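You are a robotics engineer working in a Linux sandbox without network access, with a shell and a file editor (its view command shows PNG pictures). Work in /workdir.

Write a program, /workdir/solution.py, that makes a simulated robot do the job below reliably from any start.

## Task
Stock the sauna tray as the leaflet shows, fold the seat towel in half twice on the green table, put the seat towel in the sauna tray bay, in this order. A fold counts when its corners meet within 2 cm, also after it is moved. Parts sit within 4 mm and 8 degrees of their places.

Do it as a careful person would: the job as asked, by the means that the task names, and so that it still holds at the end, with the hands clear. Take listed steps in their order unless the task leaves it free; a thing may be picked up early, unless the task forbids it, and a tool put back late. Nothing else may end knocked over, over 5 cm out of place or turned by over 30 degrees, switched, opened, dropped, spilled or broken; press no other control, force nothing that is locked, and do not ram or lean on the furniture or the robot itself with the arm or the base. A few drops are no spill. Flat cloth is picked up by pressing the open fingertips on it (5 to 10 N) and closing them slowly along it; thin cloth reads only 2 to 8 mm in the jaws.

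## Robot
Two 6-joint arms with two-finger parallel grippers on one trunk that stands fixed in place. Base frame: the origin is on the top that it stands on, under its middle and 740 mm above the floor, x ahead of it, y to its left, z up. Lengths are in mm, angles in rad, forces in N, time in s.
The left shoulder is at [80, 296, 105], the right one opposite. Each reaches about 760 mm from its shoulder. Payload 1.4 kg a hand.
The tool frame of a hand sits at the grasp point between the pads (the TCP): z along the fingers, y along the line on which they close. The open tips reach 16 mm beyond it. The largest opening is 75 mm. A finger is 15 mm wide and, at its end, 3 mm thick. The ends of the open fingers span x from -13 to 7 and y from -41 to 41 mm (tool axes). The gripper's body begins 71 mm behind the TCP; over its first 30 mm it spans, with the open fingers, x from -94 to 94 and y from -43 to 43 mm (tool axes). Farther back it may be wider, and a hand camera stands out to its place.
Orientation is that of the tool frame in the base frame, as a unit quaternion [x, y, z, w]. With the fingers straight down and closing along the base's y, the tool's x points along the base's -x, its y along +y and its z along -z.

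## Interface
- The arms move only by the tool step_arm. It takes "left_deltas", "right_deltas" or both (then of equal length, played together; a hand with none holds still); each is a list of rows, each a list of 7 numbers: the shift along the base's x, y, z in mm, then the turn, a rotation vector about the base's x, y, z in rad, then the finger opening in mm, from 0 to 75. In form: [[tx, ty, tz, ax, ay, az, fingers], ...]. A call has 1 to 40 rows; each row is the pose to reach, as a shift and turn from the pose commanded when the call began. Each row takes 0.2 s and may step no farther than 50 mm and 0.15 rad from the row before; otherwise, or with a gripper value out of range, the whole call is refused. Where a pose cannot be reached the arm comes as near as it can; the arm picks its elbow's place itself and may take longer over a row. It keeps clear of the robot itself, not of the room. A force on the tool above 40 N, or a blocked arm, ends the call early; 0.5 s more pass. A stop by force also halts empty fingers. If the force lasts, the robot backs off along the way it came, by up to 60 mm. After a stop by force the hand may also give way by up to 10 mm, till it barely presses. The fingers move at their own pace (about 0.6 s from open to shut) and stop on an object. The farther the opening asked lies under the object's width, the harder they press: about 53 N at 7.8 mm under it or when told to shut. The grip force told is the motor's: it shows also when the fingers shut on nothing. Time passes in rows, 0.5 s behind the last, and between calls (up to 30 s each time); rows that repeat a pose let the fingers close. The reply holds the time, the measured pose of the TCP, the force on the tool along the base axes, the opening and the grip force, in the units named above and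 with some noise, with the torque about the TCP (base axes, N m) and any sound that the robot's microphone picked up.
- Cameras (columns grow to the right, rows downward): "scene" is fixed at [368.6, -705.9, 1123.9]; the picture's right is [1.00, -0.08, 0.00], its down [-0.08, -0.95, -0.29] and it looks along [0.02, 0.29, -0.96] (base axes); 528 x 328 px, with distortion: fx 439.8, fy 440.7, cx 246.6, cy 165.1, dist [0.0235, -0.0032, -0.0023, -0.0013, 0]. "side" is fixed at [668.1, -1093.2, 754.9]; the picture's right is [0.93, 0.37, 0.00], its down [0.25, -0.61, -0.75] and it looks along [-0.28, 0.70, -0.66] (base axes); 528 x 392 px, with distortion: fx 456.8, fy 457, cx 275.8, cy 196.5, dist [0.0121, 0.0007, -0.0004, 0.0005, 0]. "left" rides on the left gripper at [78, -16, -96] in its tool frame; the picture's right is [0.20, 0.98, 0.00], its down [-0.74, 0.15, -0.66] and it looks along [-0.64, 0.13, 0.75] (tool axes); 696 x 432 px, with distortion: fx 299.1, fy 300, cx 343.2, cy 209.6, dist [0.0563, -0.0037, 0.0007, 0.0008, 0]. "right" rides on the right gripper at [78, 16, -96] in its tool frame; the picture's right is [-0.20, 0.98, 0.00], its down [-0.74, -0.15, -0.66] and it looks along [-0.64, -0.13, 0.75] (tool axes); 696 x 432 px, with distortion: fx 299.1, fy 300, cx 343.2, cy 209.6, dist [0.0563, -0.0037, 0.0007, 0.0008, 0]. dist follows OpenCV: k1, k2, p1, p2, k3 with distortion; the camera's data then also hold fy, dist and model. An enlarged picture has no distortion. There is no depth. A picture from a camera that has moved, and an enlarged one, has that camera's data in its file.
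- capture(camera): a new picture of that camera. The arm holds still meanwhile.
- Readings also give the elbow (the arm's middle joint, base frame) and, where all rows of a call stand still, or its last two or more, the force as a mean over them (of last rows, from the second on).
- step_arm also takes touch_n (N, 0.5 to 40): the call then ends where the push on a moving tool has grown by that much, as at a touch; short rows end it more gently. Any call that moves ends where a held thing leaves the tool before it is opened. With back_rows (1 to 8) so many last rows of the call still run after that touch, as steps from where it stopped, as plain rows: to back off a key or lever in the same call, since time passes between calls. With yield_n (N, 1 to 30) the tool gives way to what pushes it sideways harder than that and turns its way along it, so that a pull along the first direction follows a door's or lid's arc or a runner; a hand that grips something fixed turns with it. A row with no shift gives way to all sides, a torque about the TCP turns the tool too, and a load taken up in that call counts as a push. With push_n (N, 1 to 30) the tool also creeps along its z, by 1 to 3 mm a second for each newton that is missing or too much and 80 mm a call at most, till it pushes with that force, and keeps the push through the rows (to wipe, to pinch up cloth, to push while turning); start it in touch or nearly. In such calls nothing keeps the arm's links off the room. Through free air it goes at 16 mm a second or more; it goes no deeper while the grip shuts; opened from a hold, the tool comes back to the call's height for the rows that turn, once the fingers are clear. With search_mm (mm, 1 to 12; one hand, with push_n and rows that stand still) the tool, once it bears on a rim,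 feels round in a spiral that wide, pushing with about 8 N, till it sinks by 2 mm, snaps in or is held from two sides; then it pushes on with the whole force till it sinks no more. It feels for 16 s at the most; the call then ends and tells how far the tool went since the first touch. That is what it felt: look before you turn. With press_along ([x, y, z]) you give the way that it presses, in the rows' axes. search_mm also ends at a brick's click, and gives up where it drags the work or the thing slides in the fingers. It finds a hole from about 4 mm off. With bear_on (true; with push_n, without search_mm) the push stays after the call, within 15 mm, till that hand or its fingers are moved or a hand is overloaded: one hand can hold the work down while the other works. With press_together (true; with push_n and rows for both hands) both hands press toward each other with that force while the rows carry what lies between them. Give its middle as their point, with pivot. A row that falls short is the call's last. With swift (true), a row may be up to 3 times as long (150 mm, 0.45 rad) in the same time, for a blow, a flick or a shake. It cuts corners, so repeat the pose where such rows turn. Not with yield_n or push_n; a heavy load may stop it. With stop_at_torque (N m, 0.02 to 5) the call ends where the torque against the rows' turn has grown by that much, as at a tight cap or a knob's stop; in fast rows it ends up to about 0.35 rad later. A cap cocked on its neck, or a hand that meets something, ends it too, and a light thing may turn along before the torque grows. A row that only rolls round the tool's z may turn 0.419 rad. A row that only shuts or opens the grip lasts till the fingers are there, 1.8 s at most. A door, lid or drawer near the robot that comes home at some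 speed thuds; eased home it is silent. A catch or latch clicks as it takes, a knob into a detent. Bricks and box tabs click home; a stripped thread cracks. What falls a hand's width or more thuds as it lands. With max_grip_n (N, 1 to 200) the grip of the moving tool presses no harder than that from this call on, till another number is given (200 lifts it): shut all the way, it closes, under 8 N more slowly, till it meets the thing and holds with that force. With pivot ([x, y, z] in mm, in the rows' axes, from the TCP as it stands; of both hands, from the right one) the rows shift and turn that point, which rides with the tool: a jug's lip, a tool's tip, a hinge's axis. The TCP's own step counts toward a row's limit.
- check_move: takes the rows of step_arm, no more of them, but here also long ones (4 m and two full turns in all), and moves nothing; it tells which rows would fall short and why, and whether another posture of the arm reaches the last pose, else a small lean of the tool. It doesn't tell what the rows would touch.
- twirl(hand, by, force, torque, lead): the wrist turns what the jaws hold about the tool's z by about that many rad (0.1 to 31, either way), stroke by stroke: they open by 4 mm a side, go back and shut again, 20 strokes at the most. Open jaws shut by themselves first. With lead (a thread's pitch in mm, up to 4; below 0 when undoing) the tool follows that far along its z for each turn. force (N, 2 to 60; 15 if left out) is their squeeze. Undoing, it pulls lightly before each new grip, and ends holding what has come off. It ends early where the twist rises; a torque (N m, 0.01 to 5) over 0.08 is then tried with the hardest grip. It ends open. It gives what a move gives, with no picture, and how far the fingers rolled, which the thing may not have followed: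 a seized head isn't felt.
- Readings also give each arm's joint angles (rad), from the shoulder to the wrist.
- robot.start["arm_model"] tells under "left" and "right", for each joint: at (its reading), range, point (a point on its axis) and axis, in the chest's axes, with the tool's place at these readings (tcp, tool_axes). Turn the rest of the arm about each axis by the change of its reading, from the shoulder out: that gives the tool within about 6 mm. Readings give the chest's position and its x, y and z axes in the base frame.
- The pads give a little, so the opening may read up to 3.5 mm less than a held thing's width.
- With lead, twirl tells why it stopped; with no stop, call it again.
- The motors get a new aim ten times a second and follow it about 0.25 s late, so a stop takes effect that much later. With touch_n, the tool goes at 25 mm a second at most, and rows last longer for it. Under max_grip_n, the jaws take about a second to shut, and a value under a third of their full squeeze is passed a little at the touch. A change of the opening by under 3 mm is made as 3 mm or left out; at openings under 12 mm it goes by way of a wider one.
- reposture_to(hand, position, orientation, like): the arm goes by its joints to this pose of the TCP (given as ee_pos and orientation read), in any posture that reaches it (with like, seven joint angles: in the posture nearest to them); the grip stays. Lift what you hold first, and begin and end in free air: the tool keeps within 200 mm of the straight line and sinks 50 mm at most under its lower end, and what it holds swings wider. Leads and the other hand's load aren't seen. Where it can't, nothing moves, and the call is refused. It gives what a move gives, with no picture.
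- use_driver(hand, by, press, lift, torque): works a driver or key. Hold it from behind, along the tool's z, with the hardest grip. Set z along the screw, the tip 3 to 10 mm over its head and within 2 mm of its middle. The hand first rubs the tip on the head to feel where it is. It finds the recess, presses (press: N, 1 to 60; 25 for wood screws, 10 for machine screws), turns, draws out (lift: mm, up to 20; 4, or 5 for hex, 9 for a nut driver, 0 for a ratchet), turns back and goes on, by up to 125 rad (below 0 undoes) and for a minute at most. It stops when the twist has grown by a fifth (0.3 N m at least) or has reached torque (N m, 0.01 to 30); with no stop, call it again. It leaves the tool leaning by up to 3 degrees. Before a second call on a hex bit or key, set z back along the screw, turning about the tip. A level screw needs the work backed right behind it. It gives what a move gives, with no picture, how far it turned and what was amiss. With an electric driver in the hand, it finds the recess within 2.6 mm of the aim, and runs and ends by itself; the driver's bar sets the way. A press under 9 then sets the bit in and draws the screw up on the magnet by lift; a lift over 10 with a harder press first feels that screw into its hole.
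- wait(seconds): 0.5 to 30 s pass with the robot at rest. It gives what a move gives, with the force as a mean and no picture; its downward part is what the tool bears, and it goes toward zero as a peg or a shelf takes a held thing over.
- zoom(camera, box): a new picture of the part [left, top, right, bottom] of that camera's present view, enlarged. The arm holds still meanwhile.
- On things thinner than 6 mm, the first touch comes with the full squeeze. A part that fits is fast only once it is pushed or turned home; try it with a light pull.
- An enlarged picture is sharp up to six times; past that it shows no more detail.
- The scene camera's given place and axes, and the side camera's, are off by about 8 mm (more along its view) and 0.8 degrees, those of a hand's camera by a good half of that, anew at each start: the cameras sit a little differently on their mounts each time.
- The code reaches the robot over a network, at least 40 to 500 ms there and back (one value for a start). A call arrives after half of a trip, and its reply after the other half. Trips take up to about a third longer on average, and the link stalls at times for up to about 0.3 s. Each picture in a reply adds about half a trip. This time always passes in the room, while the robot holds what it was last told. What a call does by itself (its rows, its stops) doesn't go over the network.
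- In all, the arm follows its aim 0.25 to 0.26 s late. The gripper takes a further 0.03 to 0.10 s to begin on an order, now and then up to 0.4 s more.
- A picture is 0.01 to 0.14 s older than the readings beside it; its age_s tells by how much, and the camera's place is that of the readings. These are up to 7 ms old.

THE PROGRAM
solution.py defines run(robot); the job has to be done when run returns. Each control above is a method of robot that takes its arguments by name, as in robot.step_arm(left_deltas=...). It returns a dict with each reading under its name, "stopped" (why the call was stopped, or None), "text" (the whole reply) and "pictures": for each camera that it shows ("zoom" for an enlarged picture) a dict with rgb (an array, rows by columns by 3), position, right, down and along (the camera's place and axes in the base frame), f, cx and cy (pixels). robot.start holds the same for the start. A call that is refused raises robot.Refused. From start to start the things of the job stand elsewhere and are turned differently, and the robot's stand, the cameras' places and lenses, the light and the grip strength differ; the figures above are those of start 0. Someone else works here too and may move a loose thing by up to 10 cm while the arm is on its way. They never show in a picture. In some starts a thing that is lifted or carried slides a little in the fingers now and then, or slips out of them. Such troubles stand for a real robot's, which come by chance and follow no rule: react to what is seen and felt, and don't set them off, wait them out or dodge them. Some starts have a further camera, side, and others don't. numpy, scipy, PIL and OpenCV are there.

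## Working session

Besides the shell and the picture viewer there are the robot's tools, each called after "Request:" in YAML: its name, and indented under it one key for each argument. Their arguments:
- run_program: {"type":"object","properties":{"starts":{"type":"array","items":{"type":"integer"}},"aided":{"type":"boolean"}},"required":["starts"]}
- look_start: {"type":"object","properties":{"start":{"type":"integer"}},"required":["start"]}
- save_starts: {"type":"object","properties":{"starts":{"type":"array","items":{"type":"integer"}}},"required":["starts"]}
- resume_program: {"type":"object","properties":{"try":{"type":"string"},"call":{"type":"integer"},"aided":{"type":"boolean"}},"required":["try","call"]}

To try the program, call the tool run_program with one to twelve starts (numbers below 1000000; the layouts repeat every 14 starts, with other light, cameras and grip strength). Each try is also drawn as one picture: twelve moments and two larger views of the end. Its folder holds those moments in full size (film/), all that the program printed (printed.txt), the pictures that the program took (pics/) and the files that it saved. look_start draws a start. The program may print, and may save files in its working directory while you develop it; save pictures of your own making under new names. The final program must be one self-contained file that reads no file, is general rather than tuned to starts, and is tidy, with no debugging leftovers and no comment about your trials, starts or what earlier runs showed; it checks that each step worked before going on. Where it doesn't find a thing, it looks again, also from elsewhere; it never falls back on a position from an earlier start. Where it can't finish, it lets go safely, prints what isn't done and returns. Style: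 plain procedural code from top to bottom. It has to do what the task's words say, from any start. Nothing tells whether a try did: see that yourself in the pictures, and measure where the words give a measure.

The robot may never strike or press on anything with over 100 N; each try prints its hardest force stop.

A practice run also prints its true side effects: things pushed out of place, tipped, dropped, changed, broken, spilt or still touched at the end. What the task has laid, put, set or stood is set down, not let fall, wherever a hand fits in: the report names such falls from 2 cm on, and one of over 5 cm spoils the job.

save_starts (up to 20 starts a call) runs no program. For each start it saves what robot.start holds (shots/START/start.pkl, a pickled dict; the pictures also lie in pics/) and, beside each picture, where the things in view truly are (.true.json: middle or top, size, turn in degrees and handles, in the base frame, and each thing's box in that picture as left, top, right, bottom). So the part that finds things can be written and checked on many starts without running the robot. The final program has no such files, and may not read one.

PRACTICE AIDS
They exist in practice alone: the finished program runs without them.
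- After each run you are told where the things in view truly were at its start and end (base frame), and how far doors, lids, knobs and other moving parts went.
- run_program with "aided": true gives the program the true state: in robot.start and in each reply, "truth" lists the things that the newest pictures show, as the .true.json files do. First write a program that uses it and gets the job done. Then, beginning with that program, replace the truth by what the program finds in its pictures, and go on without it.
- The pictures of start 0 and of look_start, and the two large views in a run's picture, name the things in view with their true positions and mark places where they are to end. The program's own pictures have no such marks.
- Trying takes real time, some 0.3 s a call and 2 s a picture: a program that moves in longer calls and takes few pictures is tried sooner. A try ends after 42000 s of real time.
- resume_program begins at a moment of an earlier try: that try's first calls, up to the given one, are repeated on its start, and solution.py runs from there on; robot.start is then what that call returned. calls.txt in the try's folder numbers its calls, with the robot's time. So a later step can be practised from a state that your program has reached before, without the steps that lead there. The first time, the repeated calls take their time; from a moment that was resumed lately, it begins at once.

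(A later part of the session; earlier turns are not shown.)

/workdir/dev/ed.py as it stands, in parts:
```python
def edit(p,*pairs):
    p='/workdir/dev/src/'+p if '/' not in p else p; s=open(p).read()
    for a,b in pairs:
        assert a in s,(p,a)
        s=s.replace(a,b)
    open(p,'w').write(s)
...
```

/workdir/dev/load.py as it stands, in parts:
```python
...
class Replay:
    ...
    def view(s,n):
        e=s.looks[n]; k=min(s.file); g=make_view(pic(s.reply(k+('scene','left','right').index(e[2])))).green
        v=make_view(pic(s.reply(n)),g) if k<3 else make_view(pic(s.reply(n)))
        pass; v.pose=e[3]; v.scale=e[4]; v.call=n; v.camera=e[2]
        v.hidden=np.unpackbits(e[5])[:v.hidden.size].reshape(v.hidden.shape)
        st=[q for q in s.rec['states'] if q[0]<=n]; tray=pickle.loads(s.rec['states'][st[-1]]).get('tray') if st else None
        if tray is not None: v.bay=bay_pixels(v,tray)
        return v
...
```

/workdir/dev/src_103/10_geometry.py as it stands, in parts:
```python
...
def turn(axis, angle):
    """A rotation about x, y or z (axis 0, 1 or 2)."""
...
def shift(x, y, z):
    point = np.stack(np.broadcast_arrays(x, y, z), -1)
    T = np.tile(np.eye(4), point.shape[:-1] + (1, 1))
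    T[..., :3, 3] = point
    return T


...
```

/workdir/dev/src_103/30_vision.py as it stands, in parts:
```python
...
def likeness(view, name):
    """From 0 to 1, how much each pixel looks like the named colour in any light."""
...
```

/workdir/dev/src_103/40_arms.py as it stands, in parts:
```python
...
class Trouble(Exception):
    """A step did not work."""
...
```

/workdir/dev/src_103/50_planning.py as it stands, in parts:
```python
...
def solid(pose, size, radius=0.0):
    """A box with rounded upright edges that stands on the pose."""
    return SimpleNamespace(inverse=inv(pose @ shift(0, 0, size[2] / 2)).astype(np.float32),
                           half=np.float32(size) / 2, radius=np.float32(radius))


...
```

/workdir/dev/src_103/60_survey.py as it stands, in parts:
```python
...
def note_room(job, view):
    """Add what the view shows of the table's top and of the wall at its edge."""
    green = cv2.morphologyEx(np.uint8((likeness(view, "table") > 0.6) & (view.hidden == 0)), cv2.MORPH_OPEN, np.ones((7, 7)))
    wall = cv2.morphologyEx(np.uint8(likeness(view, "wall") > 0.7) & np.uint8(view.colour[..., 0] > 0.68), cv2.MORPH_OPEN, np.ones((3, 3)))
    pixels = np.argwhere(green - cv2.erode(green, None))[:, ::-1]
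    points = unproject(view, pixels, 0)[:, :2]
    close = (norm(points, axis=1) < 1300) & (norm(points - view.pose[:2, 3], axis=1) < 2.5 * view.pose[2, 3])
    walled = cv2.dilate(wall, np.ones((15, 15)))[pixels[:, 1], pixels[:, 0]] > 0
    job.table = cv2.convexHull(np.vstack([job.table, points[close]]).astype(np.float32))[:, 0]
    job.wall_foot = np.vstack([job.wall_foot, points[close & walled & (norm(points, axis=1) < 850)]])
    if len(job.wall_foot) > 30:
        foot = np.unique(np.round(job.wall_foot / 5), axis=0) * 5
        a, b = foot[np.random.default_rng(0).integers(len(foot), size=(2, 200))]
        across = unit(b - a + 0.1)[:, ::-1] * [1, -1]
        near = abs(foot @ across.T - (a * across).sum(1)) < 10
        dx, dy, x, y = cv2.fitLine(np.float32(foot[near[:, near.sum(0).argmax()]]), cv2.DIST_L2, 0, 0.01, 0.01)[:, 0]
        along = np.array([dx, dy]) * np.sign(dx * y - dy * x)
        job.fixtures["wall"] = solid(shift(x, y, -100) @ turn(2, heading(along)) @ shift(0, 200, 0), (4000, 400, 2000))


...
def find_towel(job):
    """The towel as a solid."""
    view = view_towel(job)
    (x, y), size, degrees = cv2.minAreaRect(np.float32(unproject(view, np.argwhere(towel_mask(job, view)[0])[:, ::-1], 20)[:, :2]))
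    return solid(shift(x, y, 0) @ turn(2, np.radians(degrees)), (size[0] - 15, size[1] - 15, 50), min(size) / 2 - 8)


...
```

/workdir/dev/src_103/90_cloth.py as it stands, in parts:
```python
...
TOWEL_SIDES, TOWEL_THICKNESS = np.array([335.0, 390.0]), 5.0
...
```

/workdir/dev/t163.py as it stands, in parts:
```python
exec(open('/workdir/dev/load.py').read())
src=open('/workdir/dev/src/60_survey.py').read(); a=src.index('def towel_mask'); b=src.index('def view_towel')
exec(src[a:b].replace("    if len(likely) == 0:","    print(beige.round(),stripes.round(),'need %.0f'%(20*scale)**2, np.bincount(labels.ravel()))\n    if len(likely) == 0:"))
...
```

```bash
cd /workdir && cat dev/src/30_vision.py dev/src/99_run.py; cat dev/t182.py; cat dev/ed.py
```

```text
# ---------------------------------------------------------------- pictures

def patches(mask, size):
    """The mask's separate patches that are at least so many pixels wide, numbered from 1."""
    return cv2.connectedComponents(cv2.morphologyEx(np.uint8(mask), cv2.MORPH_OPEN, np.ones((size, size))), connectivity=4)[1]


def bare_table(rgb, colour):
    """The pixels of the table: its green, and the glare or shade into which that fades without an edge."""
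    red, blue, light = cv2.split(colour)
    shade = np.minimum(light, 0)
    green = (red + blue < 0.24 - 0.08 * shade) & (red < 0.12 - 0.08 * shade) & (rgb[..., 0] < 240)
    slopes = np.gradient(cv2.GaussianBlur(colour * np.float32([2, 2, 1]), (0, 0), 1.2), axis=(0, 1))
    labels = patches(norm(np.dstack(slopes), axis=2) < 0.03, 5)
    share = np.bincount(labels.ravel(), green.ravel()) / np.bincount(labels.ravel())
    return green | (labels > 0) & (share[labels] > 0.4)


def make_view(picture, green=None):
    """A picture without distortion, with its lens, its given pose and its colours relative to the table's.

    The table's colour is looked for near the given green, or else among the greenest of the picture's dull greens.
    """
    lens = np.array([[picture["f"], 0, picture["cx"]], [0, picture.get("fy", picture["f"]), picture["cy"]], [0, 0, 1]])
    rgb, hidden = picture["rgb"].astype(np.float32), np.zeros(picture["rgb"].shape[:2], np.uint8)
    if "dist" in picture:
        maps = cv2.initUndistortRectifyMap(lens, np.array(picture["dist"], float), None, lens, hidden.shape[::-1], cv2.CV_32FC1)
        rgb = cv2.remap(rgb, *maps, cv2.INTER_LINEAR, borderMode=cv2.BORDER_REPLICATE)
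        hidden = cv2.remap(hidden, *maps, cv2.INTER_NEAREST, borderValue=1)
    rgb = cv2.GaussianBlur(rgb, (0, 0), 0.7)
    pose = shift(*picture["position"])
    pose[:3, :3] = Rotation.from_matrix(np.array([picture["right"], picture["down"], picture["along"]]).T).as_matrix()
    log = np.log(rgb + 8)
    colour = np.dstack([log[..., 0] - log[..., 1], log[..., 2] - log[..., 1], log.mean(2)])
    samples = colour[::3, ::3]
    if green is None:
        green = np.quantile(samples[(norm(samples[..., :2] - [-0.1, -0.28], axis=2) < 0.18) & (samples[..., 2] > 3.6)], 0.1, axis=0)
    for reach in (0.13, 0.13, 0.08):
        table = (norm(samples[..., :2] - green[:2], axis=2) < reach) & (samples[..., 2] > 3.6)
        green = np.median(samples[table], 0) if table.mean() > 0.02 else np.float32(green)
    return SimpleNamespace(rgb=rgb, lens=lens, pose=pose, green=green, colour=colour - green, size=np.array(rgb.shape[1::-1]),
                           hidden=hidden, bare=bare_table(rgb, colour - green), bay=hidden < 0, floor=-np.inf, likeness={},
                           scale=lens[0, 0] / (abs(pose[2, 3]) + 100))


def to_pixels(view, points):
    """Pixels of points that are given in the camera's frame."""
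    return points[..., :2] / np.maximum(points[..., 2:], 1) * view.lens.diagonal()[:2] + view.lens[:2, 2]


def project(view, points):
    return to_pixels(view, apply(inv(view.pose), np.asarray(points, float)))


def unproject(view, pixels, height):
    """Where the pixels' rays meet a level plane."""
    flat = (np.asarray(pixels, float) - view.lens[:2, 2]) / view.lens.diagonal()[:2]
    rays = np.concatenate([flat, np.ones_like(flat[..., :1])], -1) @ view.pose[:3, :3].T
    return view.pose[:3, 3] + rays * (height - view.pose[2, 3]) / np.minimum(rays[..., 2:], -1e-3)


def sample(image, pixels, outside=0):
    if not pixels.size:
        return np.zeros(pixels.shape[:-1] + image.shape[2:])
    rows = pixels.reshape(-1, pixels.shape[-2], 2).astype(np.float32)
    values = [cv2.remap(image, block, None, cv2.INTER_LINEAR, borderValue=(outside,) * 4)
              for block in np.split(rows, range(30000, len(rows), 30000))]
    return np.concatenate(values).reshape(pixels.shape[:-1] + image.shape[2:])


def hide(view, points):
    """Mark the picture as covered by the convex body with these vertices."""
    local = apply(inv(view.pose), points)
    if (local[:, 2] > 5).sum() > 2:
        hull = cv2.convexHull(np.clip(to_pixels(view, local[local[:, 2] > 5]), -30000, 30000).astype(np.int32))
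        cv2.fillConvexPoly(view.hidden, hull, 1)
        cv2.polylines(view.hidden, [hull], True, 1, 3)


def bay_pixels(view, tray):
    """The pixels that show the bare floor of the tray's bay."""
    floor = SimpleNamespace(pose=view.pose, lens=view.lens, hidden=np.zeros_like(view.hidden))
    hide(floor, apply(tray, grid(*np.outer(BAY_SIZE, [-0.5, 0.5]), [TRAY_FLOOR]) + [*BAY_MIDDLE, 0]))
    wood = (floor.hidden > view.hidden) & (likeness(view, "tray") > 0.4)
    if not wood.any():
        return wood
    return wood & (norm((view.colour - np.median(view.colour[wood], 0)) / [0.16, 0.16, 0.42], axis=2) < 1)


def in_sight(view, pixels):
    return sample(view.hidden.astype(np.float32), pixels, 1) < 0.01


def roughness(view):
    """From 0 to 1, how speckled or ribbed the picture is within a few millimetres of each pixel."""
    light = np.uint8(np.clip(128 + 60 * view.colour[..., 2], 0, 255))
    size = 2 * int(min(4.5 * view.scale, 12)) + 1
    ripple = cv2.medianBlur(cv2.absdiff(light, cv2.medianBlur(light, size)), size)
    return np.clip((ripple.astype(np.float32) - 1) / 3, 0, 1)


def shaded_likeness(view, name):
    """The likeness to the named colour on an upright face, which may be turned away from the lamps."""
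    if name in PALE and (name, "shaded") not in view.likeness:
        off = (view.colour - np.float32(COLOURS[name]) - SHADE) / np.float32([0.13, 0.09, 0.35])
        alike = 0.75 / (1 + ((off ** 2).sum(2) / 3) ** 2) * ~view.bare * np.float32(1 - 0.7 * view.bay)
        if name in ROUGH and view.scale > 0.7:
            alike *= 1 - 0.8 * abs(roughness(view) - ROUGH[name])
        view.likeness[name, "shaded"] = np.maximum(alike, likeness(view, name))
    return view.likeness.get((name, "shaded"), likeness(view, name))


def likeness(view, name):
    """From 0 to 1, how much each pixel looks like the named colour in any light."""
    if name not in view.likeness:
        target = np.array(COLOURS[name], np.float32)
        spread = 0.07 + 0.22 * norm(target[:2] - GREY)
        off = (view.colour - target) / np.float32([spread, spread, 0.5])
        off[..., 2] *= np.where((off[..., 2] < 0) & (target[2] > 0.2), 0.7, 1)
        if norm(target[:2] - GREY) < 0.2:
            off[..., 0] *= np.where(off[..., 0] > 0, 0.5, 1)
        view.likeness[name] = 1 / (1 + ((off ** 2).sum(2) / 3) ** 2)
        if name in ROUGH and view.scale > 0.7:
            view.likeness[name] *= 1 - 0.6 * abs(roughness(view) - ROUGH[name])
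        if name in PALE:
            view.likeness[name] = np.maximum(view.likeness[name], np.float32(0.7) * (view.rgb[..., :2].min(2) > 243))
        if name != "tray":
            view.likeness[name][view.bay] *= 0.3
    return view.likeness[name]


def colour_scores(view, thing, poses, thinning=1):
    """For each pose, how well the thing's colours are found inside its outline and not round it."""
    if not 0 < len(poses) <= 200:
        blocks = [colour_scores(view, thing, poses[i:i + 200], thinning) for i in range(0, len(poses), 200)]
        return np.concatenate([np.zeros(0), *blocks])
    skin = thing.skin[np.random.default_rng(0).permutation(len(thing.skin))[::thinning]]
    colours = skin[:, 7].astype(int)
    maps = {i: likeness(view, list(COLOURS)[i]) for i in set(colours)}
    local = inv(view.pose) @ poses
    points = apply(local, skin[:, :3])
    pixels = to_pixels(view, points)
    normals = skin[:, 3:6] @ np.swapaxes(local[:, :3, :3], 1, 2)
    facing = np.maximum(-(normals * unit(points)).sum(-1), 0) * skin[:, 6]
    seen = facing * in_sight(view, pixels)
    areas = np.array([(0.4 * facing + 0.6 * seen)[:, colours == i].sum(1) + 1 for i in maps])
    upright, matches = poses[:, 2, :3] @ skin[:, 3:6].T < 0.5, []
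    for i, lit in maps.items():
        top, side = (sample(alike, pixels[:, colours == i]) for alike in (lit, shaded_likeness(view, list(COLOURS)[i])))
        matches.append((np.where(upright[:, colours == i], side, top) * seen[:, colours == i]).sum(1))
    inside = (matches / areas ** 0.6).sum(0) / (areas ** 0.4).sum(0)

    outward = rings([(1, 0)], 12)[:, :2]
    extreme = np.take_along_axis(pixels, (pixels @ outward.T).argmax(1)[..., None], 1)
    margin = np.sqrt(thinning ** 0.5 * skin[:, 6].mean()) * view.lens[0, 0] / np.maximum(points[:, :1, 2:], 20)
    ring = extreme + margin * outward
    ring = np.hstack([ring + share * (np.roll(ring, 1, 1) - ring) for share in (0, 0.25, 0.5, 0.75)])
    same = np.max(list(maps.values()), 0) * (1 - view.hidden) * np.float32(1 - 0.7 * view.bare)
    return inside - 0.6 * sample(same, ring, 0.2).mean(1)


def outline(view, thing, pose):
    """Rows of point and direction, in the thing's frame, along the edges that it shows in the view."""
    if thing.edges is not None:
        return thing.edges
    local = inv(view.pose) @ pose
    flat = [to_pixels(view, apply(local, piece)).astype(np.float32) for piece in thing.pieces]
    hulls = [cv2.convexHull(pixels, returnPoints=False)[:, 0] for pixels in flat]
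    rows = []
    for i, piece in enumerate(thing.pieces):
        loop = piece[np.r_[hulls[i], hulls[i][0]]]
        along = np.r_[0, np.cumsum(norm(np.diff(to_pixels(view, apply(local, loop)), axis=0), axis=1))]
        at = np.linspace(0, along[-1], 120 if i == 0 else 40, endpoint=False)
        points = np.stack([np.interp(at, along, axis) for axis in loop.T], 1)
        directions = unit(np.diff(loop, axis=0))[np.searchsorted(along, at, "right") - 1]
        others = [flat[j][hulls[j]] for j in range(len(flat)) if j != i]
        free = [all(cv2.pointPolygonTest(other, (float(u), float(v)), True) < -1 for other in others)
                for u, v in to_pixels(view, apply(local, points))]
        rows.append(np.c_[points, directions][free])
    rows = np.vstack(rows)
    return rows[apply(pose, rows[:, :3])[:, 2] > view.floor]


def edge_pixels(view, edges, pose):
    """The edges' pixels and their unit directions along and across."""
    pixels = project(view, apply(pose, edges[:, :3]))
    along = unit(project(view, apply(pose, edges[:, :3] + 0.1 * edges[:, 3:])) - pixels)
    return pixels, along, along[:, ::-1] * [1, -1]


def edge_scores(view, edges, poses, blur):
    """For poses close to the first, how well their edges fall on the picture's."""
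    image = cv2.GaussianBlur(np.log(view.rgb + 12), (0, 0), blur)
    gx, gy = blur * cv2.Sobel(image, -1, 1, 0), blur * cv2.Sobel(image, -1, 0, 1)
    xx, xy, yy = (gx * gx).sum(2), (gx * gy).sum(2), (gy * gy).sum(2)
    field = np.dstack([xx - yy, 2 * xy]) * ((1 - view.hidden) / (xx + yy + 0.3))[..., None]
    angle = 2 * heading(edge_pixels(view, edges, poses[0])[2])
    found = sample(field, project(view, apply(poses, edges[:, :3])))
    return (found[..., 0] @ np.cos(angle) + found[..., 1] @ np.sin(angle)) / len(edges)


def fit_edges(view, thing, pose, expected, doubt, reach):
    """Move a pose till the thing's edges lie on the picture's, searching about reach pixels across them.

    Gives the pose, the information that the picture holds about it, and the share of the edges
    in sight that was found.
    """
    length = 2 if thing.edges is not None else np.clip(3 * view.scale, 2, 7)
    for width in np.geomspace(reach, 1, 10):
        edges = outline(view, thing, pose)
        pixels, along, across = edge_pixels(view, edges, pose)
        steps = np.arange(-2.5 * width - 1.5, 2.5 * width + 1.6, 0.5)
        lines = pixels[:, None] + across[:, None] * steps[:, None]
        profile = np.mean([sample(view.rgb, lines + k * along[:, None]) for k in np.linspace(-length, length, 7)], 0)
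        change, grey = profile[:, 2:] - profile[:, :-2], unit(profile[:, 1:-1] + 8)
        lighter = (change * grey).sum(2, keepdims=True)
        slope = np.hypot(lighter[..., 0], 2 * norm(change - lighter * grey, axis=2)) / np.sqrt(profile.mean((1, 2)) + 10)[:, None]
        before, middle, after = slope[:, :-2], slope[:, 1:-1], slope[:, 2:]
        peaks = (middle >= before) * (middle >= after) * np.sqrt(middle) * np.exp(-0.5 * (steps[2:-2] / width) ** 2)
        best = np.arange(len(edges)), peaks.argmax(1)
        bend = np.minimum(before[best] - 2 * middle[best] + after[best], -1e-6)
        offset = steps[2:-2][best[1]] + np.clip(0.25 * (before[best] - after[best]) / bend, -0.5, 0.5)
        seen = in_sight(view, lines[:, [0, -1]]).all(1)
        weight = seen * (peaks[best] > 0) * np.minimum(middle[best] / 0.7, 1) ** 2 / (1 + (1.5 * offset / width) ** 2)
        nudged = project(view, apply(pose @ to_pose(np.eye(6) * 1e-4), edges[:, :3]))
        jacobian = ((nudged - pixels) * across).sum(-1).T / 1e-4
        trust = (1 if thing.edges is not None else 0.25 / (1 + (0.5 * view.scale) ** 2)) / width
        information = trust * jacobian.T @ (jacobian * weight[:, None])
        pull = trust * jacobian.T @ (weight * offset) - inv(doubt) @ to_vector(inv(expected) @ pose)
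        pose = pose @ to_pose(np.linalg.solve(information + inv(doubt), pull))
    return pose, information, weight.sum() / max(seen.sum(), 20)


def doubt_about(pose, centre, shifts, turns):
    """The covariance, in the pose's frame, of shifts along and turns about the axes of the pose centre."""
    spread = np.r_[np.broadcast_to(shifts, 3), np.broadcast_to(turns, 3)]
    moves = to_vector(inv(pose) @ centre @ to_pose(np.diag(spread) * 1e-3) @ inv(centre) @ pose) * 1e3
    return moves.T @ moves


DRAWS = np.vstack([np.zeros(6), np.random.default_rng(0).normal(size=(399, 6))])


def match_edges(view, thing, pose, spread):
    """The pose at which the thing's edges fall best on the picture's, among those that the spread (a matrix) allows."""
    for scale, blur in ((1, 4), (0.5, 3), (0.23, 2)):
        poses = pose @ to_pose(scale * np.vstack([np.roll(DRAWS, k, 1) for k in range(3)]) @ spread.T)
        pose = poses[edge_scores(view, thing.edges, poses, blur).argmax()]
    return pose


def locate(view, thing, expected, doubt):
    """Find a thing near its expected pose; doubt is that pose's covariance in its own frame."""
    pose, spread = expected, np.linalg.cholesky(doubt + 1e-10 * np.eye(6))
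    for scale in (1.4, 0.7, 0.35, 0.2):
        poses = pose @ to_pose(scale * np.roll(DRAWS, int(scale * 10), 1) @ spread.T)
        cost = (to_vector(inv(expected) @ poses) @ inv(spread).T) ** 2
        pose = poses[(colour_scores(view, thing, poses) - 0.004 * cost.sum(1)).argmax()]
    if thing.edges is not None:
        pose = match_edges(view, thing, pose, 0.3 * spread)
    pose, information, share = fit_edges(view, thing, pose, expected, doubt + 1e-10 * np.eye(6), 4)
    return SimpleNamespace(pose=pose, information=information, share=share,
                           colour=colour_scores(view, thing, pose[None])[0])


# ---------------------------------------------------------------- the job

def prepare(job):
    """Clear the scene camera's view, find everything, and learn the right arm's errors."""
    for hand in SIDE:
        find_mount(job, hand)
    if tool_now(job, "right")[1, 3] > -450:
        rise(job, "right")
    follow(job, {"right": np.array([joints_now(job, "right"), PARKED["right"]])})
    survey(job)
    shift_world(job, calibrate(job) @ inv(job.tray))


def finish_towel(job):
    """Fold the towel and lay it in the bay, going on from however it lies."""
    free_hands(job)
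    stow(job, fold_towel(job))


def persist(job, step, tries):
    """Do a step, and begin it again when it goes wrong."""
    for _ in range(tries - 1):
        try:
            return step(job)
        except SETBACKS as trouble:
            print(f"Trying again: {trouble}.")
    step(job)


def give_up(job, trouble):
    """Put down what the hands hold, take them out of the way, and tell what is left to do."""
    with suppress(*SETBACKS):
        if job.load:
            land(job, tool_now(job, "right"), load_pose(job)[2, 3] + 30)
            let_go(job, job.load.width + PICK_PLAY)
        free_hands(job)
    undone = [f"the {name} is not stocked" for name in PARTS if name not in job.stocked]
    undone += ["the towel is not folded twice"] * (job.folds < 2) + ["the towel is not laid in the bay"]
    print(f"Stopped because {trouble}. Not done: {'; '.join(undone)}.")


def run(robot):
    job = begin(robot)
    try:
        persist(job, prepare, 3)
        for name in PARTS:
            stock(job, name)
        persist(job, prepare_desk, 3)
        persist(job, finish_towel, 10)
        print("The tray is stocked, and the folded towel lies in its bay.")
    except SETBACKS as trouble:
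        give_up(job, trouble)
import sys; sys.path.insert(0,'/workdir/dev')
from mock2 import *; from mont import mont
g=load(); globals().update(g)
ims=[]; tm=g['towel_mask']; cp=g['cloth_pixels']
def cp2(view,usable,scale):
    r=cp(view,usable,scale); im=view.rgb[:,:,::-1].copy(); im[r]=im[r]//2+np.uint8([0,0,127]); im[~usable]//=3; ims.append(im); return r
def tm2(job,view):
    m=tm(job,view); im=view.rgb[:,:,::-1].copy(); cv2.drawContours(im,cv2.findContours(m[0],0,1)[0],-1,(0,0,255),1); ims.append(im); print(job.robot.last); return m
g['towel_mask']=tm2; g['cloth_pixels']=cp2
job=surveyed(g,sys.argv[1])
print(inv(job.towel.inverse)[:3,3],job.towel.half,job.towel.radius)
for n,p in job.poses.items(): print(n,middle_of(PARTS[n],p).round(),p[2,2].round(1))
mont(ims,2,700,'/workdir/tmp/m.png')
def edit(p,*pairs):
    p='/workdir/dev/src/'+p if '/' not in p else p; s=open(p).read()
    for a,b in pairs:
        assert a in s,(p,a)
        s=s.replace(a,b)
    open(p,'w').write(s)
def swap(p,start,end,new):
    p='/workdir/dev/src/'+p; s=open(p).read()
    a=s.index(start); b=s.index(end,a+1) if end else len(s)
    open(p,'w').write(s[:a]+new+s[b:])
```

```bash
cd /workdir && cat dev/src/70_grasps.py dev/src/20_things.py; cat dev/mock2.py
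```

```text
# ---------------------------------------------------------------- choosing grasps

PICK_PLAY, RELEASE_PLAY, TIP_LENGTH = 16, 12, 16.0


def grasps_of(name):
    """The ways to take a part: tool poses in its frame, the widths between the pads, and how much each is worth."""
    part = PARTS[name]
    top = part.size[2] - (32 if part.round else 8)
    sides = np.arange(1 if part.round else 4 // len(part.turns)) * np.pi / 2
    side, tilt, height, offset = grid(sides, np.radians(np.arange(-180, 180, 6)), np.arange(top, 10, -8), [-1, 0, 1]).T
    across = abs(np.sin(side)) > 0.5
    width, face = np.where(across, *part.size[:2]), np.where(across, *part.size[1::-1])
    wide = (face > 38) & (not part.round)
    tools = turn(2, side) @ shift(offset * np.where(wide, face / 2 - 11, 20.5 - face / 2), 0, height) @ turn(1, -tilt) @ DOWN
    body = moved(tools, np.vstack(hand_spheres("right", 0)[4:]))
    fits = (distance(body, [part_solid(name, np.eye(4))]) > 10) & ((offset == 0) | wide | (offset * np.sin(tilt) < -0.6))
    worth = -2.0 * across - 1.5 * abs(offset) - 0.06 * abs(height - 0.6 * part.size[2])
    return SimpleNamespace(tool=tools[fits], width=width[fits], worth=worth[fits])


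def some(grasps, chosen):
    return SimpleNamespace(**{key: values[chosen] for key, values in vars(grasps).items()})


def backed_off(tool, length):
    return tool @ shift(0, 0, -np.asarray(length))


def raised(tool, height):
    """The right tool's pose so much higher; close to the arm's foot, also further from that."""
    outward = (tool[..., :3, 3] - arm_foot("right")) * [1, 1, 0]
    way = unit(outward) * np.clip(1.5 - norm(outward, axis=-1, keepdims=True) / 100, 0, 0.5) + [0, 0, 1]
    return shift(*np.moveaxis(height * way, -1, 0)) @ tool


def rate_grasps(job, name, grasps, poses, play_room, solids):
    """For each pose of the part and each grasp, the best tool pose and a score for the room that it has.

    The hand has to come along its fingers, open by play_room, and rise or sink with the part.
    """
    tools = poses[:, None, None] @ turn(2, PARTS[name].turns)[:, None] @ grasps.tool
    q = joints_for(job, "right", tools)
    scores = np.full(tools.shape[:3], -np.inf)
    at = np.nonzero((joint_room(q) > 0.06) & (q[..., 1] > -0.8) & (abs(q[..., 4] - np.pi / 2) < 1.25) & (tools[..., 2, 2] < 0.15))
    room = np.full(len(at[0]), 16.0)
    for back, up in ((0, 0), (0, 38), (55, 0), (28, 0), (0, 19)):
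        for width in set(grasps.width):
            i = np.nonzero((room > 0) & (grasps.width[at[2]] == width))[0]
            if len(i):
                way = joints_for(job, "right", raised(backed_off(tools[at][i], back), up))
                room[i] = np.minimum(room[i], clearance(job, "right", way, min(width + play_room * (up == 0), 75), solids))
    strain = 3 * abs(q[at][:, 4] - np.pi / 2) + 0.7 * abs(q[at][:, 5])
    strain += 4 * (joint_room(joints_for(job, "right", raised(tools[at], 65))) < 0)
    scores[at] = np.where(room > 3, room - strain, -np.inf)
    best = scores.argmax(1)[:, None]
    return np.take_along_axis(tools, best[..., None, None], 1)[:, 0], np.take_along_axis(scores, best, 1)[:, 0]


def rate_picks(job, name, grasps, *ignored):
    tools, scores = rate_grasps(job, name, grasps, job.poses[name][None], PICK_PLAY, solids_but(job, name, *ignored))
    lever = norm((tools[0, :, :3, 3] - middle_of(PARTS[name], job.poses[name]))[:, :2], axis=1)
    q = joints_for(job, "right", tools[0])
    failed = sum(abs(q - barred).max(1) < 0.2 for barred in job.barred)
    return tools[0], scores[0] - 0.05 * lever - 6 * failed


def rate_insertions(job, name, grasps, *ignored):
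    """Like rate_grasps, for the pocket; the hand camera has to see the part's foot."""
    tools, scores = rate_grasps(job, name, grasps, pocket_pose(job, name)[None], RELEASE_PLAY, solids_but(job, name, *ignored))
    foot = inv(grasps.tool @ mount(job, "right"))[:, :3, 3]
    slope = foot[:, 1] / np.maximum(foot[:, 2], 1)
    tilt = np.arccos(np.clip(-grasps.tool[:, 2, 2], -1, 1))
    return tools[0], np.where((slope > -0.55) & (slope < -0.1), scores[0] - 2 * tilt, -np.inf)


def both(a, b):
    """The score of two things that both have to go well."""
    return 0.8 * np.minimum(a, b) + 0.2 * np.maximum(a, b)


def best_few(scores, count):
    return np.argsort(-scores)[:min(count, np.isfinite(scores).sum())]


def flattened(job, name, pose):
    """The nearest pose in which the part rests squarely on what is under it."""
    part = PARTS[name]
    axis = abs(pose[2, :3]).argmax()
    up = np.eye(3)[axis] * np.sign(pose[2, axis]) if axis == 2 or not part.round else unit(pose[2, :3] * [1, 1, 0])
    rest = to_pose(np.r_[0, 0, 0, Rotation.align_vectors([0, 0, 1], pose[:3, :3] @ up)[0].as_rotvec()]) @ pose
    middle = middle_of(part, pose)
    rest[:3, 3] += [*middle[:2], ground(job, middle) + part.size[axis] / 2] - middle_of(part, rest)
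    return rest


def free_spots(job, name, stance, shunned):
    """Some poses on the open table or in the bay, well away from the shunned solids, where the part can be set down."""
    part = PARTS[name]
    places = places_round(arm_foot("right"), 570, 15)
    places[:, 2] = ground(job, places)
    within = abs(norm(places[:, :2] - arm_foot("right")[:2], axis=1) - 355) < 215
    places = places[within & (on_table(job, places) > 70) & (places[:, 2] <= TRAY_FLOOR) & (places[:, 0] > 50)]
    stance = shift(*-middle_of(part, stance) * [1, 1, 0] - [0, 0, apply(stance, part.pieces[0])[:, 2].min()]) @ stance
    poses = shift(*job.rng.choice(places, 2500).T) @ turn(2, job.rng.uniform(0, 2 * np.pi, 2500)) @ stance
    skin = moved(poses, np.c_[part.skin[::9, :3], np.zeros(len(part.skin[::9]))])
    return poses[(distance(skin, solids_but(job, name)) > 25) & (distance(skin, shunned) > 110)][:400]


def rate_relays(job, name, grasps, takers, onward, spots):
    """For each of the takers, where best to set the part down for a grasp that has a good onward score."""
    tools, scores = np.zeros_like(grasps.tool), np.full(len(onward), -np.inf)
    seconds, solids = best_few(onward, 12), solids_but(job, name)
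    if len(seconds) and len(takers) and len(spots):
        again = both(rate_grasps(job, name, some(grasps, seconds), spots, PICK_PLAY, solids)[1], onward[seconds]).max(1)
        kept = np.argsort(-again)[:6000 // len(takers)]
        sets, set_scores = rate_grasps(job, name, some(grasps, takers), spots[kept], PICK_PLAY, solids)
        total = both(set_scores + grasps.worth[takers], again[kept, None]) - 1 - 4 * (spots[kept, :1, 3] < 60) - np.clip(spots[kept, 1:2, 3] / 40 + 4, 0, 5)
        tools[takers], scores[takers] = sets[total.argmax(0), np.arange(len(takers))], total.max(0)
    return tools, scores


def plan_move(job, name, shunned=(), held=None):
    """The grasp and tool poses that take a part to its pocket, or else to a spot where it can be taken better.

    With solids to shun, the part is only to be moved out of their way. With held, the grasp is already made.
    At the last, any spot will do where it stands and can be taken from above.
    """
    grasps = grasps_of(name)
    if held is None:
        pose = job.poses[name]
        picks, pick_scores = rate_picks(job, name, grasps)
    else:
        pose = tool_now(job, "right") @ held
        grasps.tool[0], grasps.width[0], grasps.worth[0] = inv(held), round(gap(job, "right")) + 2, 0
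        picks, pick_scores = pose @ grasps.tool, np.where(np.arange(len(grasps.tool)), -np.inf, 10)
    places, direct = rate_insertions(job, name, grasps)
    direct, takers = direct + grasps.worth, best_few(pick_scores + grasps.worth, 40)
    options = [] if shunned else [(places, direct, True)]
    for stage in range(6):
        if options and max(both(pick_scores, scores).max() for _, scores, _ in options) > min(6, direct.max() - 2) - 2 * stage:
            break
        upright = free_spots(job, name, np.eye(4), shunned)
        onward = direct if stage < 4 else np.where(grasps.tool[:, 2, 2] < -0.99, grasps.worth, -np.inf)
        if stage % 2 == 0 or pose[2, 2] > 0.9:
            options.append((*rate_relays(job, name, grasps, takers, onward, upright), False))
        else:
            lying = flattened(job, name, pose)
            tools = shift(0, 0, -ground(job, lying[:3, 3])) @ lying @ turn(2, PARTS[name].turns)[:, None] @ grasps.tool
            from_above = np.nonzero(((tools[..., 2, 2] < -0.6) & (tools[..., 2, 3] > 15)).any(0) & (grasps.tool[:, 2, 2] < 0.1))[0]
            standing = rate_relays(job, name, grasps, job.rng.permutation(from_above)[:80], onward, upright)[1]
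            options.append((*rate_relays(job, name, grasps, takers, standing, free_spots(job, name, lying, shunned)), False))
    places, scores, pocket = max(options, key=lambda option: both(pick_scores, option[1]).max())
    i = both(pick_scores, scores).argmax()
    return SimpleNamespace(name=name, score=both(pick_scores, scores)[i], grasp=grasps.tool[i], width=grasps.width[i],
                           pick=picks[i], rest=places[i] @ inv(grasps.tool[i]), pocket=pocket)


def plan_step(job, name):
    """The next move towards stocking a part: its own, or that of a neighbour that leaves the arm no room."""
    grasps = grasps_of(name)
    loose = [other for other in job.poses if other != name and other not in job.stocked]
    for rate, least in ((rate_insertions, 0), (rate_picks, 2)):
        now = rate(job, name, grasps)[1].max()
        enough = min(rate(job, name, grasps, *loose)[1].max() - 1, 7) if now < least else now
        if enough > now + 2:
            in_the_way = set(loose)
            for other in loose:
                if rate(job, name, grasps, *in_the_way - {other})[1].max() > enough:
                    in_the_way.remove(other)
            for other in sorted(in_the_way):
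                aside = plan_move(job, other, [part_solid(each, job.poses[each]) for each in (name, other)])
                if aside.score > now:
                    return aside
    return plan_move(job, name)


def plan_nudge(job, name):
    """Tool poses that slide a part, with the shut fingers on its top, to where there is more room; and that shift."""
    part, pose, solids = PARTS[name], job.poses[name], solids_but(job, name)
    skin, ways = moved(pose, np.c_[part.skin[:, :3], np.zeros(len(part.skin))]), rings([(70, 0), (40, 0)], 16)
    goals = middle_of(part, pose) + ways
    free = [distance(moved(shift(*(share * ways + [0, 0, 6]).T), skin[::5]), solids) for share in (0.3, 0.65, 1)]
    worth = np.minimum(free, 25).sum(0) + np.minimum(on_table(job, goals), 100) - 0.5 * abs(norm(goals - arm_foot("right"), axis=1) - 350)
    way = shift(*ways[(worth + job.rng.uniform(0, 8, len(ways))).argmax()])
    tops = job.rng.choice(skin[skin[:, 2] > skin[:, 2].max() - 2, :3], 3000)
    yaw, tilt, roll = job.rng.uniform([-np.pi, 0, -np.pi], [np.pi, 0.9, np.pi], (len(tops), 3)).T
    tools = backed_off(tool_at(tops, yaw, tilt, roll), TIP_LENGTH)
    room = clearance(job, "right", joints_for(job, "right", np.array([raised(tools, 35), tools, way @ tools])), 0, solids).min(0)
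    best = (np.minimum(room, 12) - 5 * tilt - 0.2 * norm(tops - middle_of(part, pose), axis=1) - 50 * (room < 2)).argmax()
    if room[best] < 2:
        raise Trouble(f"the {name} is out of the hand's reach")
    return tools[best], way


# ---------------------------------------------------------------- the things

# Colours relative to the table's green: log(red / green), log(blue / green), log(brightness).
COLOURS = {
    "table": (0.0, 0.0, 0.0),
    "brown glass": (0.5, -0.14, -0.5),
    "black": (0.27, 0.17, -0.65),
    "white": (0.14, 0.23, 0.6),
    "label": (0.17, 0.13, 0.45),
    "blue": (-0.29, 0.67, 0.1),
    "green": (-0.31, -0.33, -0.2),
    "yellow": (0.32, -0.84, 0.17),
    "orange": (0.5, -0.74, -0.16),
    "brown cap": (0.59, -0.23, -0.25),
    "soap": (0.32, 0.09, -0.72),
    "wood": (0.26, -0.04, 0.48),
    "bristle": (0.2, 0.03, 0.22),
    "pink": (0.82, 0.42, 0.33),
    "stone": (0.16, 0.19, 0.14),
    "insert": (0.35, 0.1, -0.38),
    "tray": (0.49, -0.16, 0.05),
    "paper": (0.15, 0.22, 0.7),
    "wall": (0.82, 0.09, -0.3),
}
ROUGH = {"stone": True, "bristle": True, "wood": False}
PALE = ("white", "label", "wood", "bristle", "stone", "paper")
GREY = np.array([0.15, 0.22], np.float32)
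# How the colour of a pale upright face changes when only the table and the wall light it.
SHADE = np.array([0.09, -0.17, -0.8], np.float32)
COLOUR_INDEX = {name: i for i, name in enumerate(COLOURS)}


def rounded_box(size, radius):
    """Vertices of an upright box with rounded edges."""
    size = np.array(size, float)
    directions = unit(grid([0, 0.5, 1], [0, 0.5, 1], [0, 0.5, 1])[1:])
    corner = size / 2 - radius + radius * directions
    return np.vstack([corner * sign for sign in grid([-1, 1], [-1, 1], [-1, 1])]) + [0, 0, size[2] / 2]


def rings(profile, count=48):
    """Vertices of a solid of revolution, from its (radius, height) pairs."""
    angle = np.arange(count) * 2 * np.pi / count
    return np.vstack([np.c_[r * np.cos(angle), r * np.sin(angle), np.full(count, z)] for r, z in profile])


def box_skin(size, paint, step):
    """Rows of point, normal, area and colour that cover an upright box."""
    rows = []
    for axis in range(3):
        counts = [1 if i == axis else max(2, round(size[i] / step)) for i in range(3)]
        face = grid(*[(np.arange(n) + 0.5) / n - 0.5 for n in counts]) * size + [0, 0, size[2] / 2]
        area = np.prod(size) / size[axis] / len(face)
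        for normal in (np.eye(3)[axis], -np.eye(3)[axis]):
            rows += [[*p, *normal, area, COLOUR_INDEX[paint(*p)]] for p in face + normal * size[axis] / 2]
    return np.array(rows)


def box_thing(size, radius, paint, step, **more):
    return SimpleNamespace(size=np.array(size, float), round=False, pieces=[rounded_box(size, radius)], edges=None,
                           skin=box_skin(size, paint, step), **more)


def box_part(size, radius, paint, pocket, turns):
    """A box-shaped part; turns are the headings in its pocket that look the same."""
    return box_thing(size, radius, paint, 7, pocket=pocket, turns=np.array(turns))


def bottle_part(width, height, body, cap, pocket):
    r, neck, shoulder, label = width / 2, height - 16.0, height - 28.0, (height - 72.0, height - 42.0)
    bands = [(0, 0, r, 0, body), (r, 0, r, label[0], body), (r, label[0], r, label[1], "label"),
             (r, label[1], r, shoulder, body), (r, shoulder, 10, neck, body),
             (10, neck, 10, height, cap), (10, height, 0, height, cap)]
    rows = []
    for r0, z0, r1, z1, colour in bands:
        length = np.hypot(r1 - r0, z1 - z0)
        count = int(np.ceil(length / 10))
        for share, angle in grid((np.arange(count) + 0.5) / count, np.arange(10) * np.pi / 5):
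            radius, out = r0 + share * (r1 - r0), np.array([np.cos(angle), np.sin(angle)])
            rows.append([*radius * out, z0 + share * (z1 - z0), *out * (z1 - z0) / length, (r0 - r1) / length,
                         radius * np.pi / 5 * length / count, COLOUR_INDEX[colour]])
    pieces = [rings([(r - 1, 0), (r, 1), (r, shoulder), (10, neck)]), rings([(10, neck), (10, height)])]
    return SimpleNamespace(size=np.array([width, width, height], float), round=True, pieces=pieces, edges=None,
                           skin=np.array(rows), pocket=pocket, turns=np.arange(24) * np.pi / 12)


def timer_paint(x, y, z):
    if y > -8.9 or abs(x) > 5 or not 42 < z < 123:
        return "wood"
    return "pink" if z < 77 else "white"


# The parts in the order of the leaflet's steps, each with its pocket in the tray's frame.
PARTS = {
    "pumice stone": box_part((42, 20, 75), 5, lambda x, y, z: "stone", (-95.6, -87), (0, np.pi)),
    "nail brush": box_part((34, 24, 85), 2, lambda x, y, z: "wood" if y > 0 else "bristle", (-32.3, -87), (0,)),
    "soap": box_part((50, 24, 70), 4, lambda x, y, z: "soap", (92.3, -87), (0, np.pi)),
    "sand timer": box_part((30, 18, 130), 2, timer_paint, (26, -87), (0,)),
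    "tar bottle": bottle_part(38, 113, "brown glass", "black", (98.5, -147)),
    "birch bottle": bottle_part(29, 98, "green", "yellow", (33, -147)),
    "honey bottle": bottle_part(41, 80, "orange", "brown cap", (-30.3, -147)),
    "lotion bottle": bottle_part(34, 103, "white", "blue", (-96.5, -147)),
}
PARTS["nail brush"].pieces = [rounded_box((34, 12, 85), 3) + [0, 6, 0], rounded_box((29.5, 12, 81), 1) + [0, -6, 2]]

# The tray's frame: origin under its middle, y from the pockets towards the bay.
TRAY_SIZE, TRAY_FLOOR, BAY_SIZE, BAY_MIDDLE = (270.0, 360.0, 30.0), 5.0, (256.0, 235.0), (0.0, 55.5)


def edge_line(start, end, step):
    """Rows of point and direction along a straight edge."""
    start, end = np.array(start, float), np.array(end, float)
    count = max(2, int(norm(end - start) / step))
    share = (np.arange(count)[:, None] + 0.5) / count
    return np.c_[start + share * (end - start), np.tile(unit(end - start), (count, 1))]


def edge_rectangle(x, y, z, width, depth, step):
    corners = np.array([[-1, -1, 0], [1, -1, 0], [1, 1, 0], [-1, 1, 0]]) * [width / 2, depth / 2, 0] + [x, y, z]
    return np.vstack([edge_line(corners[i - 1], corners[i], step) for i in range(4)])


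def tray_edges():
    """The tray's rim and the mouths of its pockets, which are 2 mm wider than their parts."""
    width, depth, top = TRAY_SIZE
    rows = [edge_rectangle(0, 0, top, width, depth, 8), edge_rectangle(*BAY_MIDDLE, top, *BAY_SIZE, 8)]
    for part in PARTS.values():
        if part.round:
            mouth = rings([(part.size[0] / 2 + 1, 0)], 28)
            rows.append(np.c_[mouth + [*part.pocket, top], np.cross([0, 0, 1], unit(mouth))])
        else:
            rows.append(edge_rectangle(*part.pocket, top, *part.size[:2] + 2, 4))
    return np.vstack(rows)


TRAY = box_thing(TRAY_SIZE, 0, lambda x, y, z: "insert" if y < -62 else "tray", 25)
TRAY.edges = tray_edges()
LEAFLET, LEAFLET_LEAN = box_thing((420, 2, 297), 0, lambda x, y, z: "paper", 35), -0.47

# The outline of the open fingers as their hand's camera sees it, in the tool frame: for each, two lines from root to tip.
FINGER_LINES = np.array([[(-35.5, 37.7, -24), (-18, 37.7, 2.2), (-5.8, 37.7, 16)], [(9.4, 56, -46), (7.4, 44.3, -13), (6.4, 39.9, 16)]])
FINGERS = SimpleNamespace(edges=np.vstack([edge_line(*line[i:i + 2] * [1, side, 1], 3) for line, i, side in product(FINGER_LINES, (0, 1), (-1, 1))]))
import glob,os,json,pickle,cv2,numpy as np
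class Mock:
    Refused=RuntimeError
    def __init__(s,run):
        s.dir='/workdir/runs/%s/pics/'%run
        s.files=sorted((f for f in glob.glob(s.dir+'*.png') if not os.path.basename(f).startswith('000')),key=lambda f:int(os.path.basename(f).split('_')[0])); s.i=0
        s.start=pickle.load(open('/workdir/shots/%d/start.pkl'%(int(run.split('start')[1])%14),'rb'))
    def seek(s,n): s.i=[k for k,f in enumerate(s.files) if int(os.path.basename(f).split('_')[0])>=n][0]
    def pic(s,kind):
        while not s.files[s.i].endswith(kind+'.png'): s.i+=1
        f=s.files[s.i]; s.i+=1; s.last=f
        return dict(json.load(open(f[:-3]+'json')),rgb=cv2.imread(f)[:,:,::-1].copy())
    def capture(s,camera): return dict(s.start,pictures={camera:s.pic(camera)})
    def zoom(s,camera,box): return dict(s.start,pictures={'zoom':s.pic('zoom')})
def load():
    g={}; exec(''.join(open(f).read() for f in sorted(glob.glob('/workdir/dev/src/*.py'))),g); return g
def surveyed(g,run):
    r=Mock(run); job=g['begin'](r); r.start=dict(r.start); r.start['right_joint angles']=np.insert(g['PARKED']['right'],2,0); job.reading=r.start
    g['survey'](job); return job
```

```bash
cd /workdir/dev && grep -n "TOWEL_SIDES" src/*.py | head -3; python - <<'E'
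from ed import *
edit('60_survey.py',
('''    green = cv2.morphologyEx(np.uint8((likeness(view, "table") > 0.6) & (view.hidden == 0)), cv2.MORPH_OPEN, np.ones((7, 7)))
''','''    green = (likeness(view, "table") > 0.6) & (view.colour[..., :2].sum(2) < 0.18) & (view.hidden == 0)
    green = cv2.morphologyEx(np.uint8(green), cv2.MORPH_OPEN, np.ones((7, 7)))
'''),
('''    return solid(shift(x, y, 0) @ turn(2, np.radians(degrees)), (size[0] - 15''','''    if max(size) > norm(TOWEL_SIDES) + 40:
        raise Trouble("the towel cannot be told from what is round it")
    return solid(shift(x, y, 0) @ turn(2, np.radians(degrees)), (size[0] - 15'''))
E
time python t182.py 103_start334; cat /workdir/runs/103_start334/printed.txt | head -20; ls /workdir/runs/103_start335/pics | grep right | tail -60 | tr '\n' ' '; cat /workdir/runs/103_start335/printed.txt
```

```text
src/90_cloth.py:5:TOWEL_SIDES, TOWEL_THICKNESS = np.array([335.0, 390.0]), 5.0
src/92_spreading.py:43:    return min(abs(2 * steps[0] - TOWEL_SIDES[0]) / 25, 2) + 0.8 * min(sum(0 < step < steps[0] for step in steps), 2)
src/92_spreading.py:233:                    and abs(span(corners) - TOWEL_SIDES[0]) < 18 and hem[0, 0] > 0.9 and hem[0, 3] < 190):
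/workdir/runs/103_start334/pics/041_scene.png
/workdir/runs/103_start334/pics/042_zoom.png
[ 270.73462 -255.35982   25.     ] [45.552082  8.366956 25.      ] 7.8669558
lotion bottle [ 265. -342.   51.] 1.0
honey bottle [ 165. -277.   40.] 1.0
birch bottle [ 272. -472.   49.] 1.0
tar bottle [ 390. -257.   56.] 1.0
sand timer [ 446. -301.    9.] 0.0
soap [ 344. -360.   35.] 1.0
nail brush [ 411. -193.   42.] 1.0
pumice stone [ 137. -381.   37.] 1.0
Trying again: the hand has no way to take the pumice stone where it was.
Trying again: the hand has no way to take the pumice stone where it was.
Trying again: the hand has no way to take the pumice stone where it was.
Trying again: the right arm fell short of its goal.
Trying again: the nail brush is no longer where it was.
Trying again: the arm stopped in row 1 (right hand): the force on the tool passed its limit at 45 N (the readings are from after the stop).
Trying again: the arm stopped in row 1 (right hand): the force on the tool passed its limit at 48 N (the readings are from after the stop).
Trying again: the arm stopped in row 1 (right hand): the force on the tool passed its limit at 46 N (the readings are from after the stop).
Trying again: the nail brush is no longer where it was.
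Trying again: the hand did not get down to the nail brush.
Trying again: the hand has no way to take the nail brush where it was.
Trying again: the right arm fell short of its goal.
Trying again: the right arm fell short of its goal.
Trying again: the right arm fell short of its goal.
Trying again: the right arm fell short of its goal.
Trying again: the right arm fell short of its goal.
Trying again: the hand has no way to take the nail brush where it was.
Trying again: the nail brush is no longer where it was.
Trying again: the hand has no way to take the nail brush where it was.
Trying again: the hand has no way to take the nail brush where it was.
230_right.json 230_right.png 232_right.json 232_right.png 239_right.json 239_right.png 266_right.json 266_right.png 269_right.json 269_right.png 296_right.json 296_right.png 299_right.json 299_right.png 326_right.json 326_right.png 329_right.json 329_right.png 356_right.json 356_right.png 357_right.json 357_right.png 390_right.json 390_right.png 393_right.json 393_right.png 420_right.json 420_right.png 421_right.json 421_right.png 452_right.json 452_right.png 453_right.json 453_right.png 485_right.json 485_right.png 486_right.json 486_right.png 517_right.json 517_right.png 544_right.json 544_right.png 547_right.json 547_right.png 574_right.json 574_right.png 576_right.json 576_right.png 603_right.json 603_right.png 605_right.json 605_right.png 633_right.json 633_right.png 635_right.json 635_right.png 663_right.json 663_right.png 665_right.json 665_right.png Trying again: the tar bottle slipped in the fingers.
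Trying again: the tar bottle is no longer where it was.
Trying again: the tar bottle is no longer where it was.
Trying again: the tar bottle is no longer where it was.
Trying again: the tar bottle is no longer where it was.
Trying again: the tar bottle is no longer where it was.
Trying again: the tar bottle is no longer where it was.
Trying again: the tar bottle is no longer where it was.
Trying again: the tar bottle is no longer where it was.
Trying again: the tar bottle is no longer where it was.
Stopped because the tar bottle is no longer where it was. Not done: the tar bottle is not stocked; the birch bottle is not stocked; the honey bottle is not stocked; the lotion bottle is not stocked; the towel is not folded twice; the towel is not laid in the bay.
real	0m25.823s
user	0m27.999s
sys	0m0.208s
```

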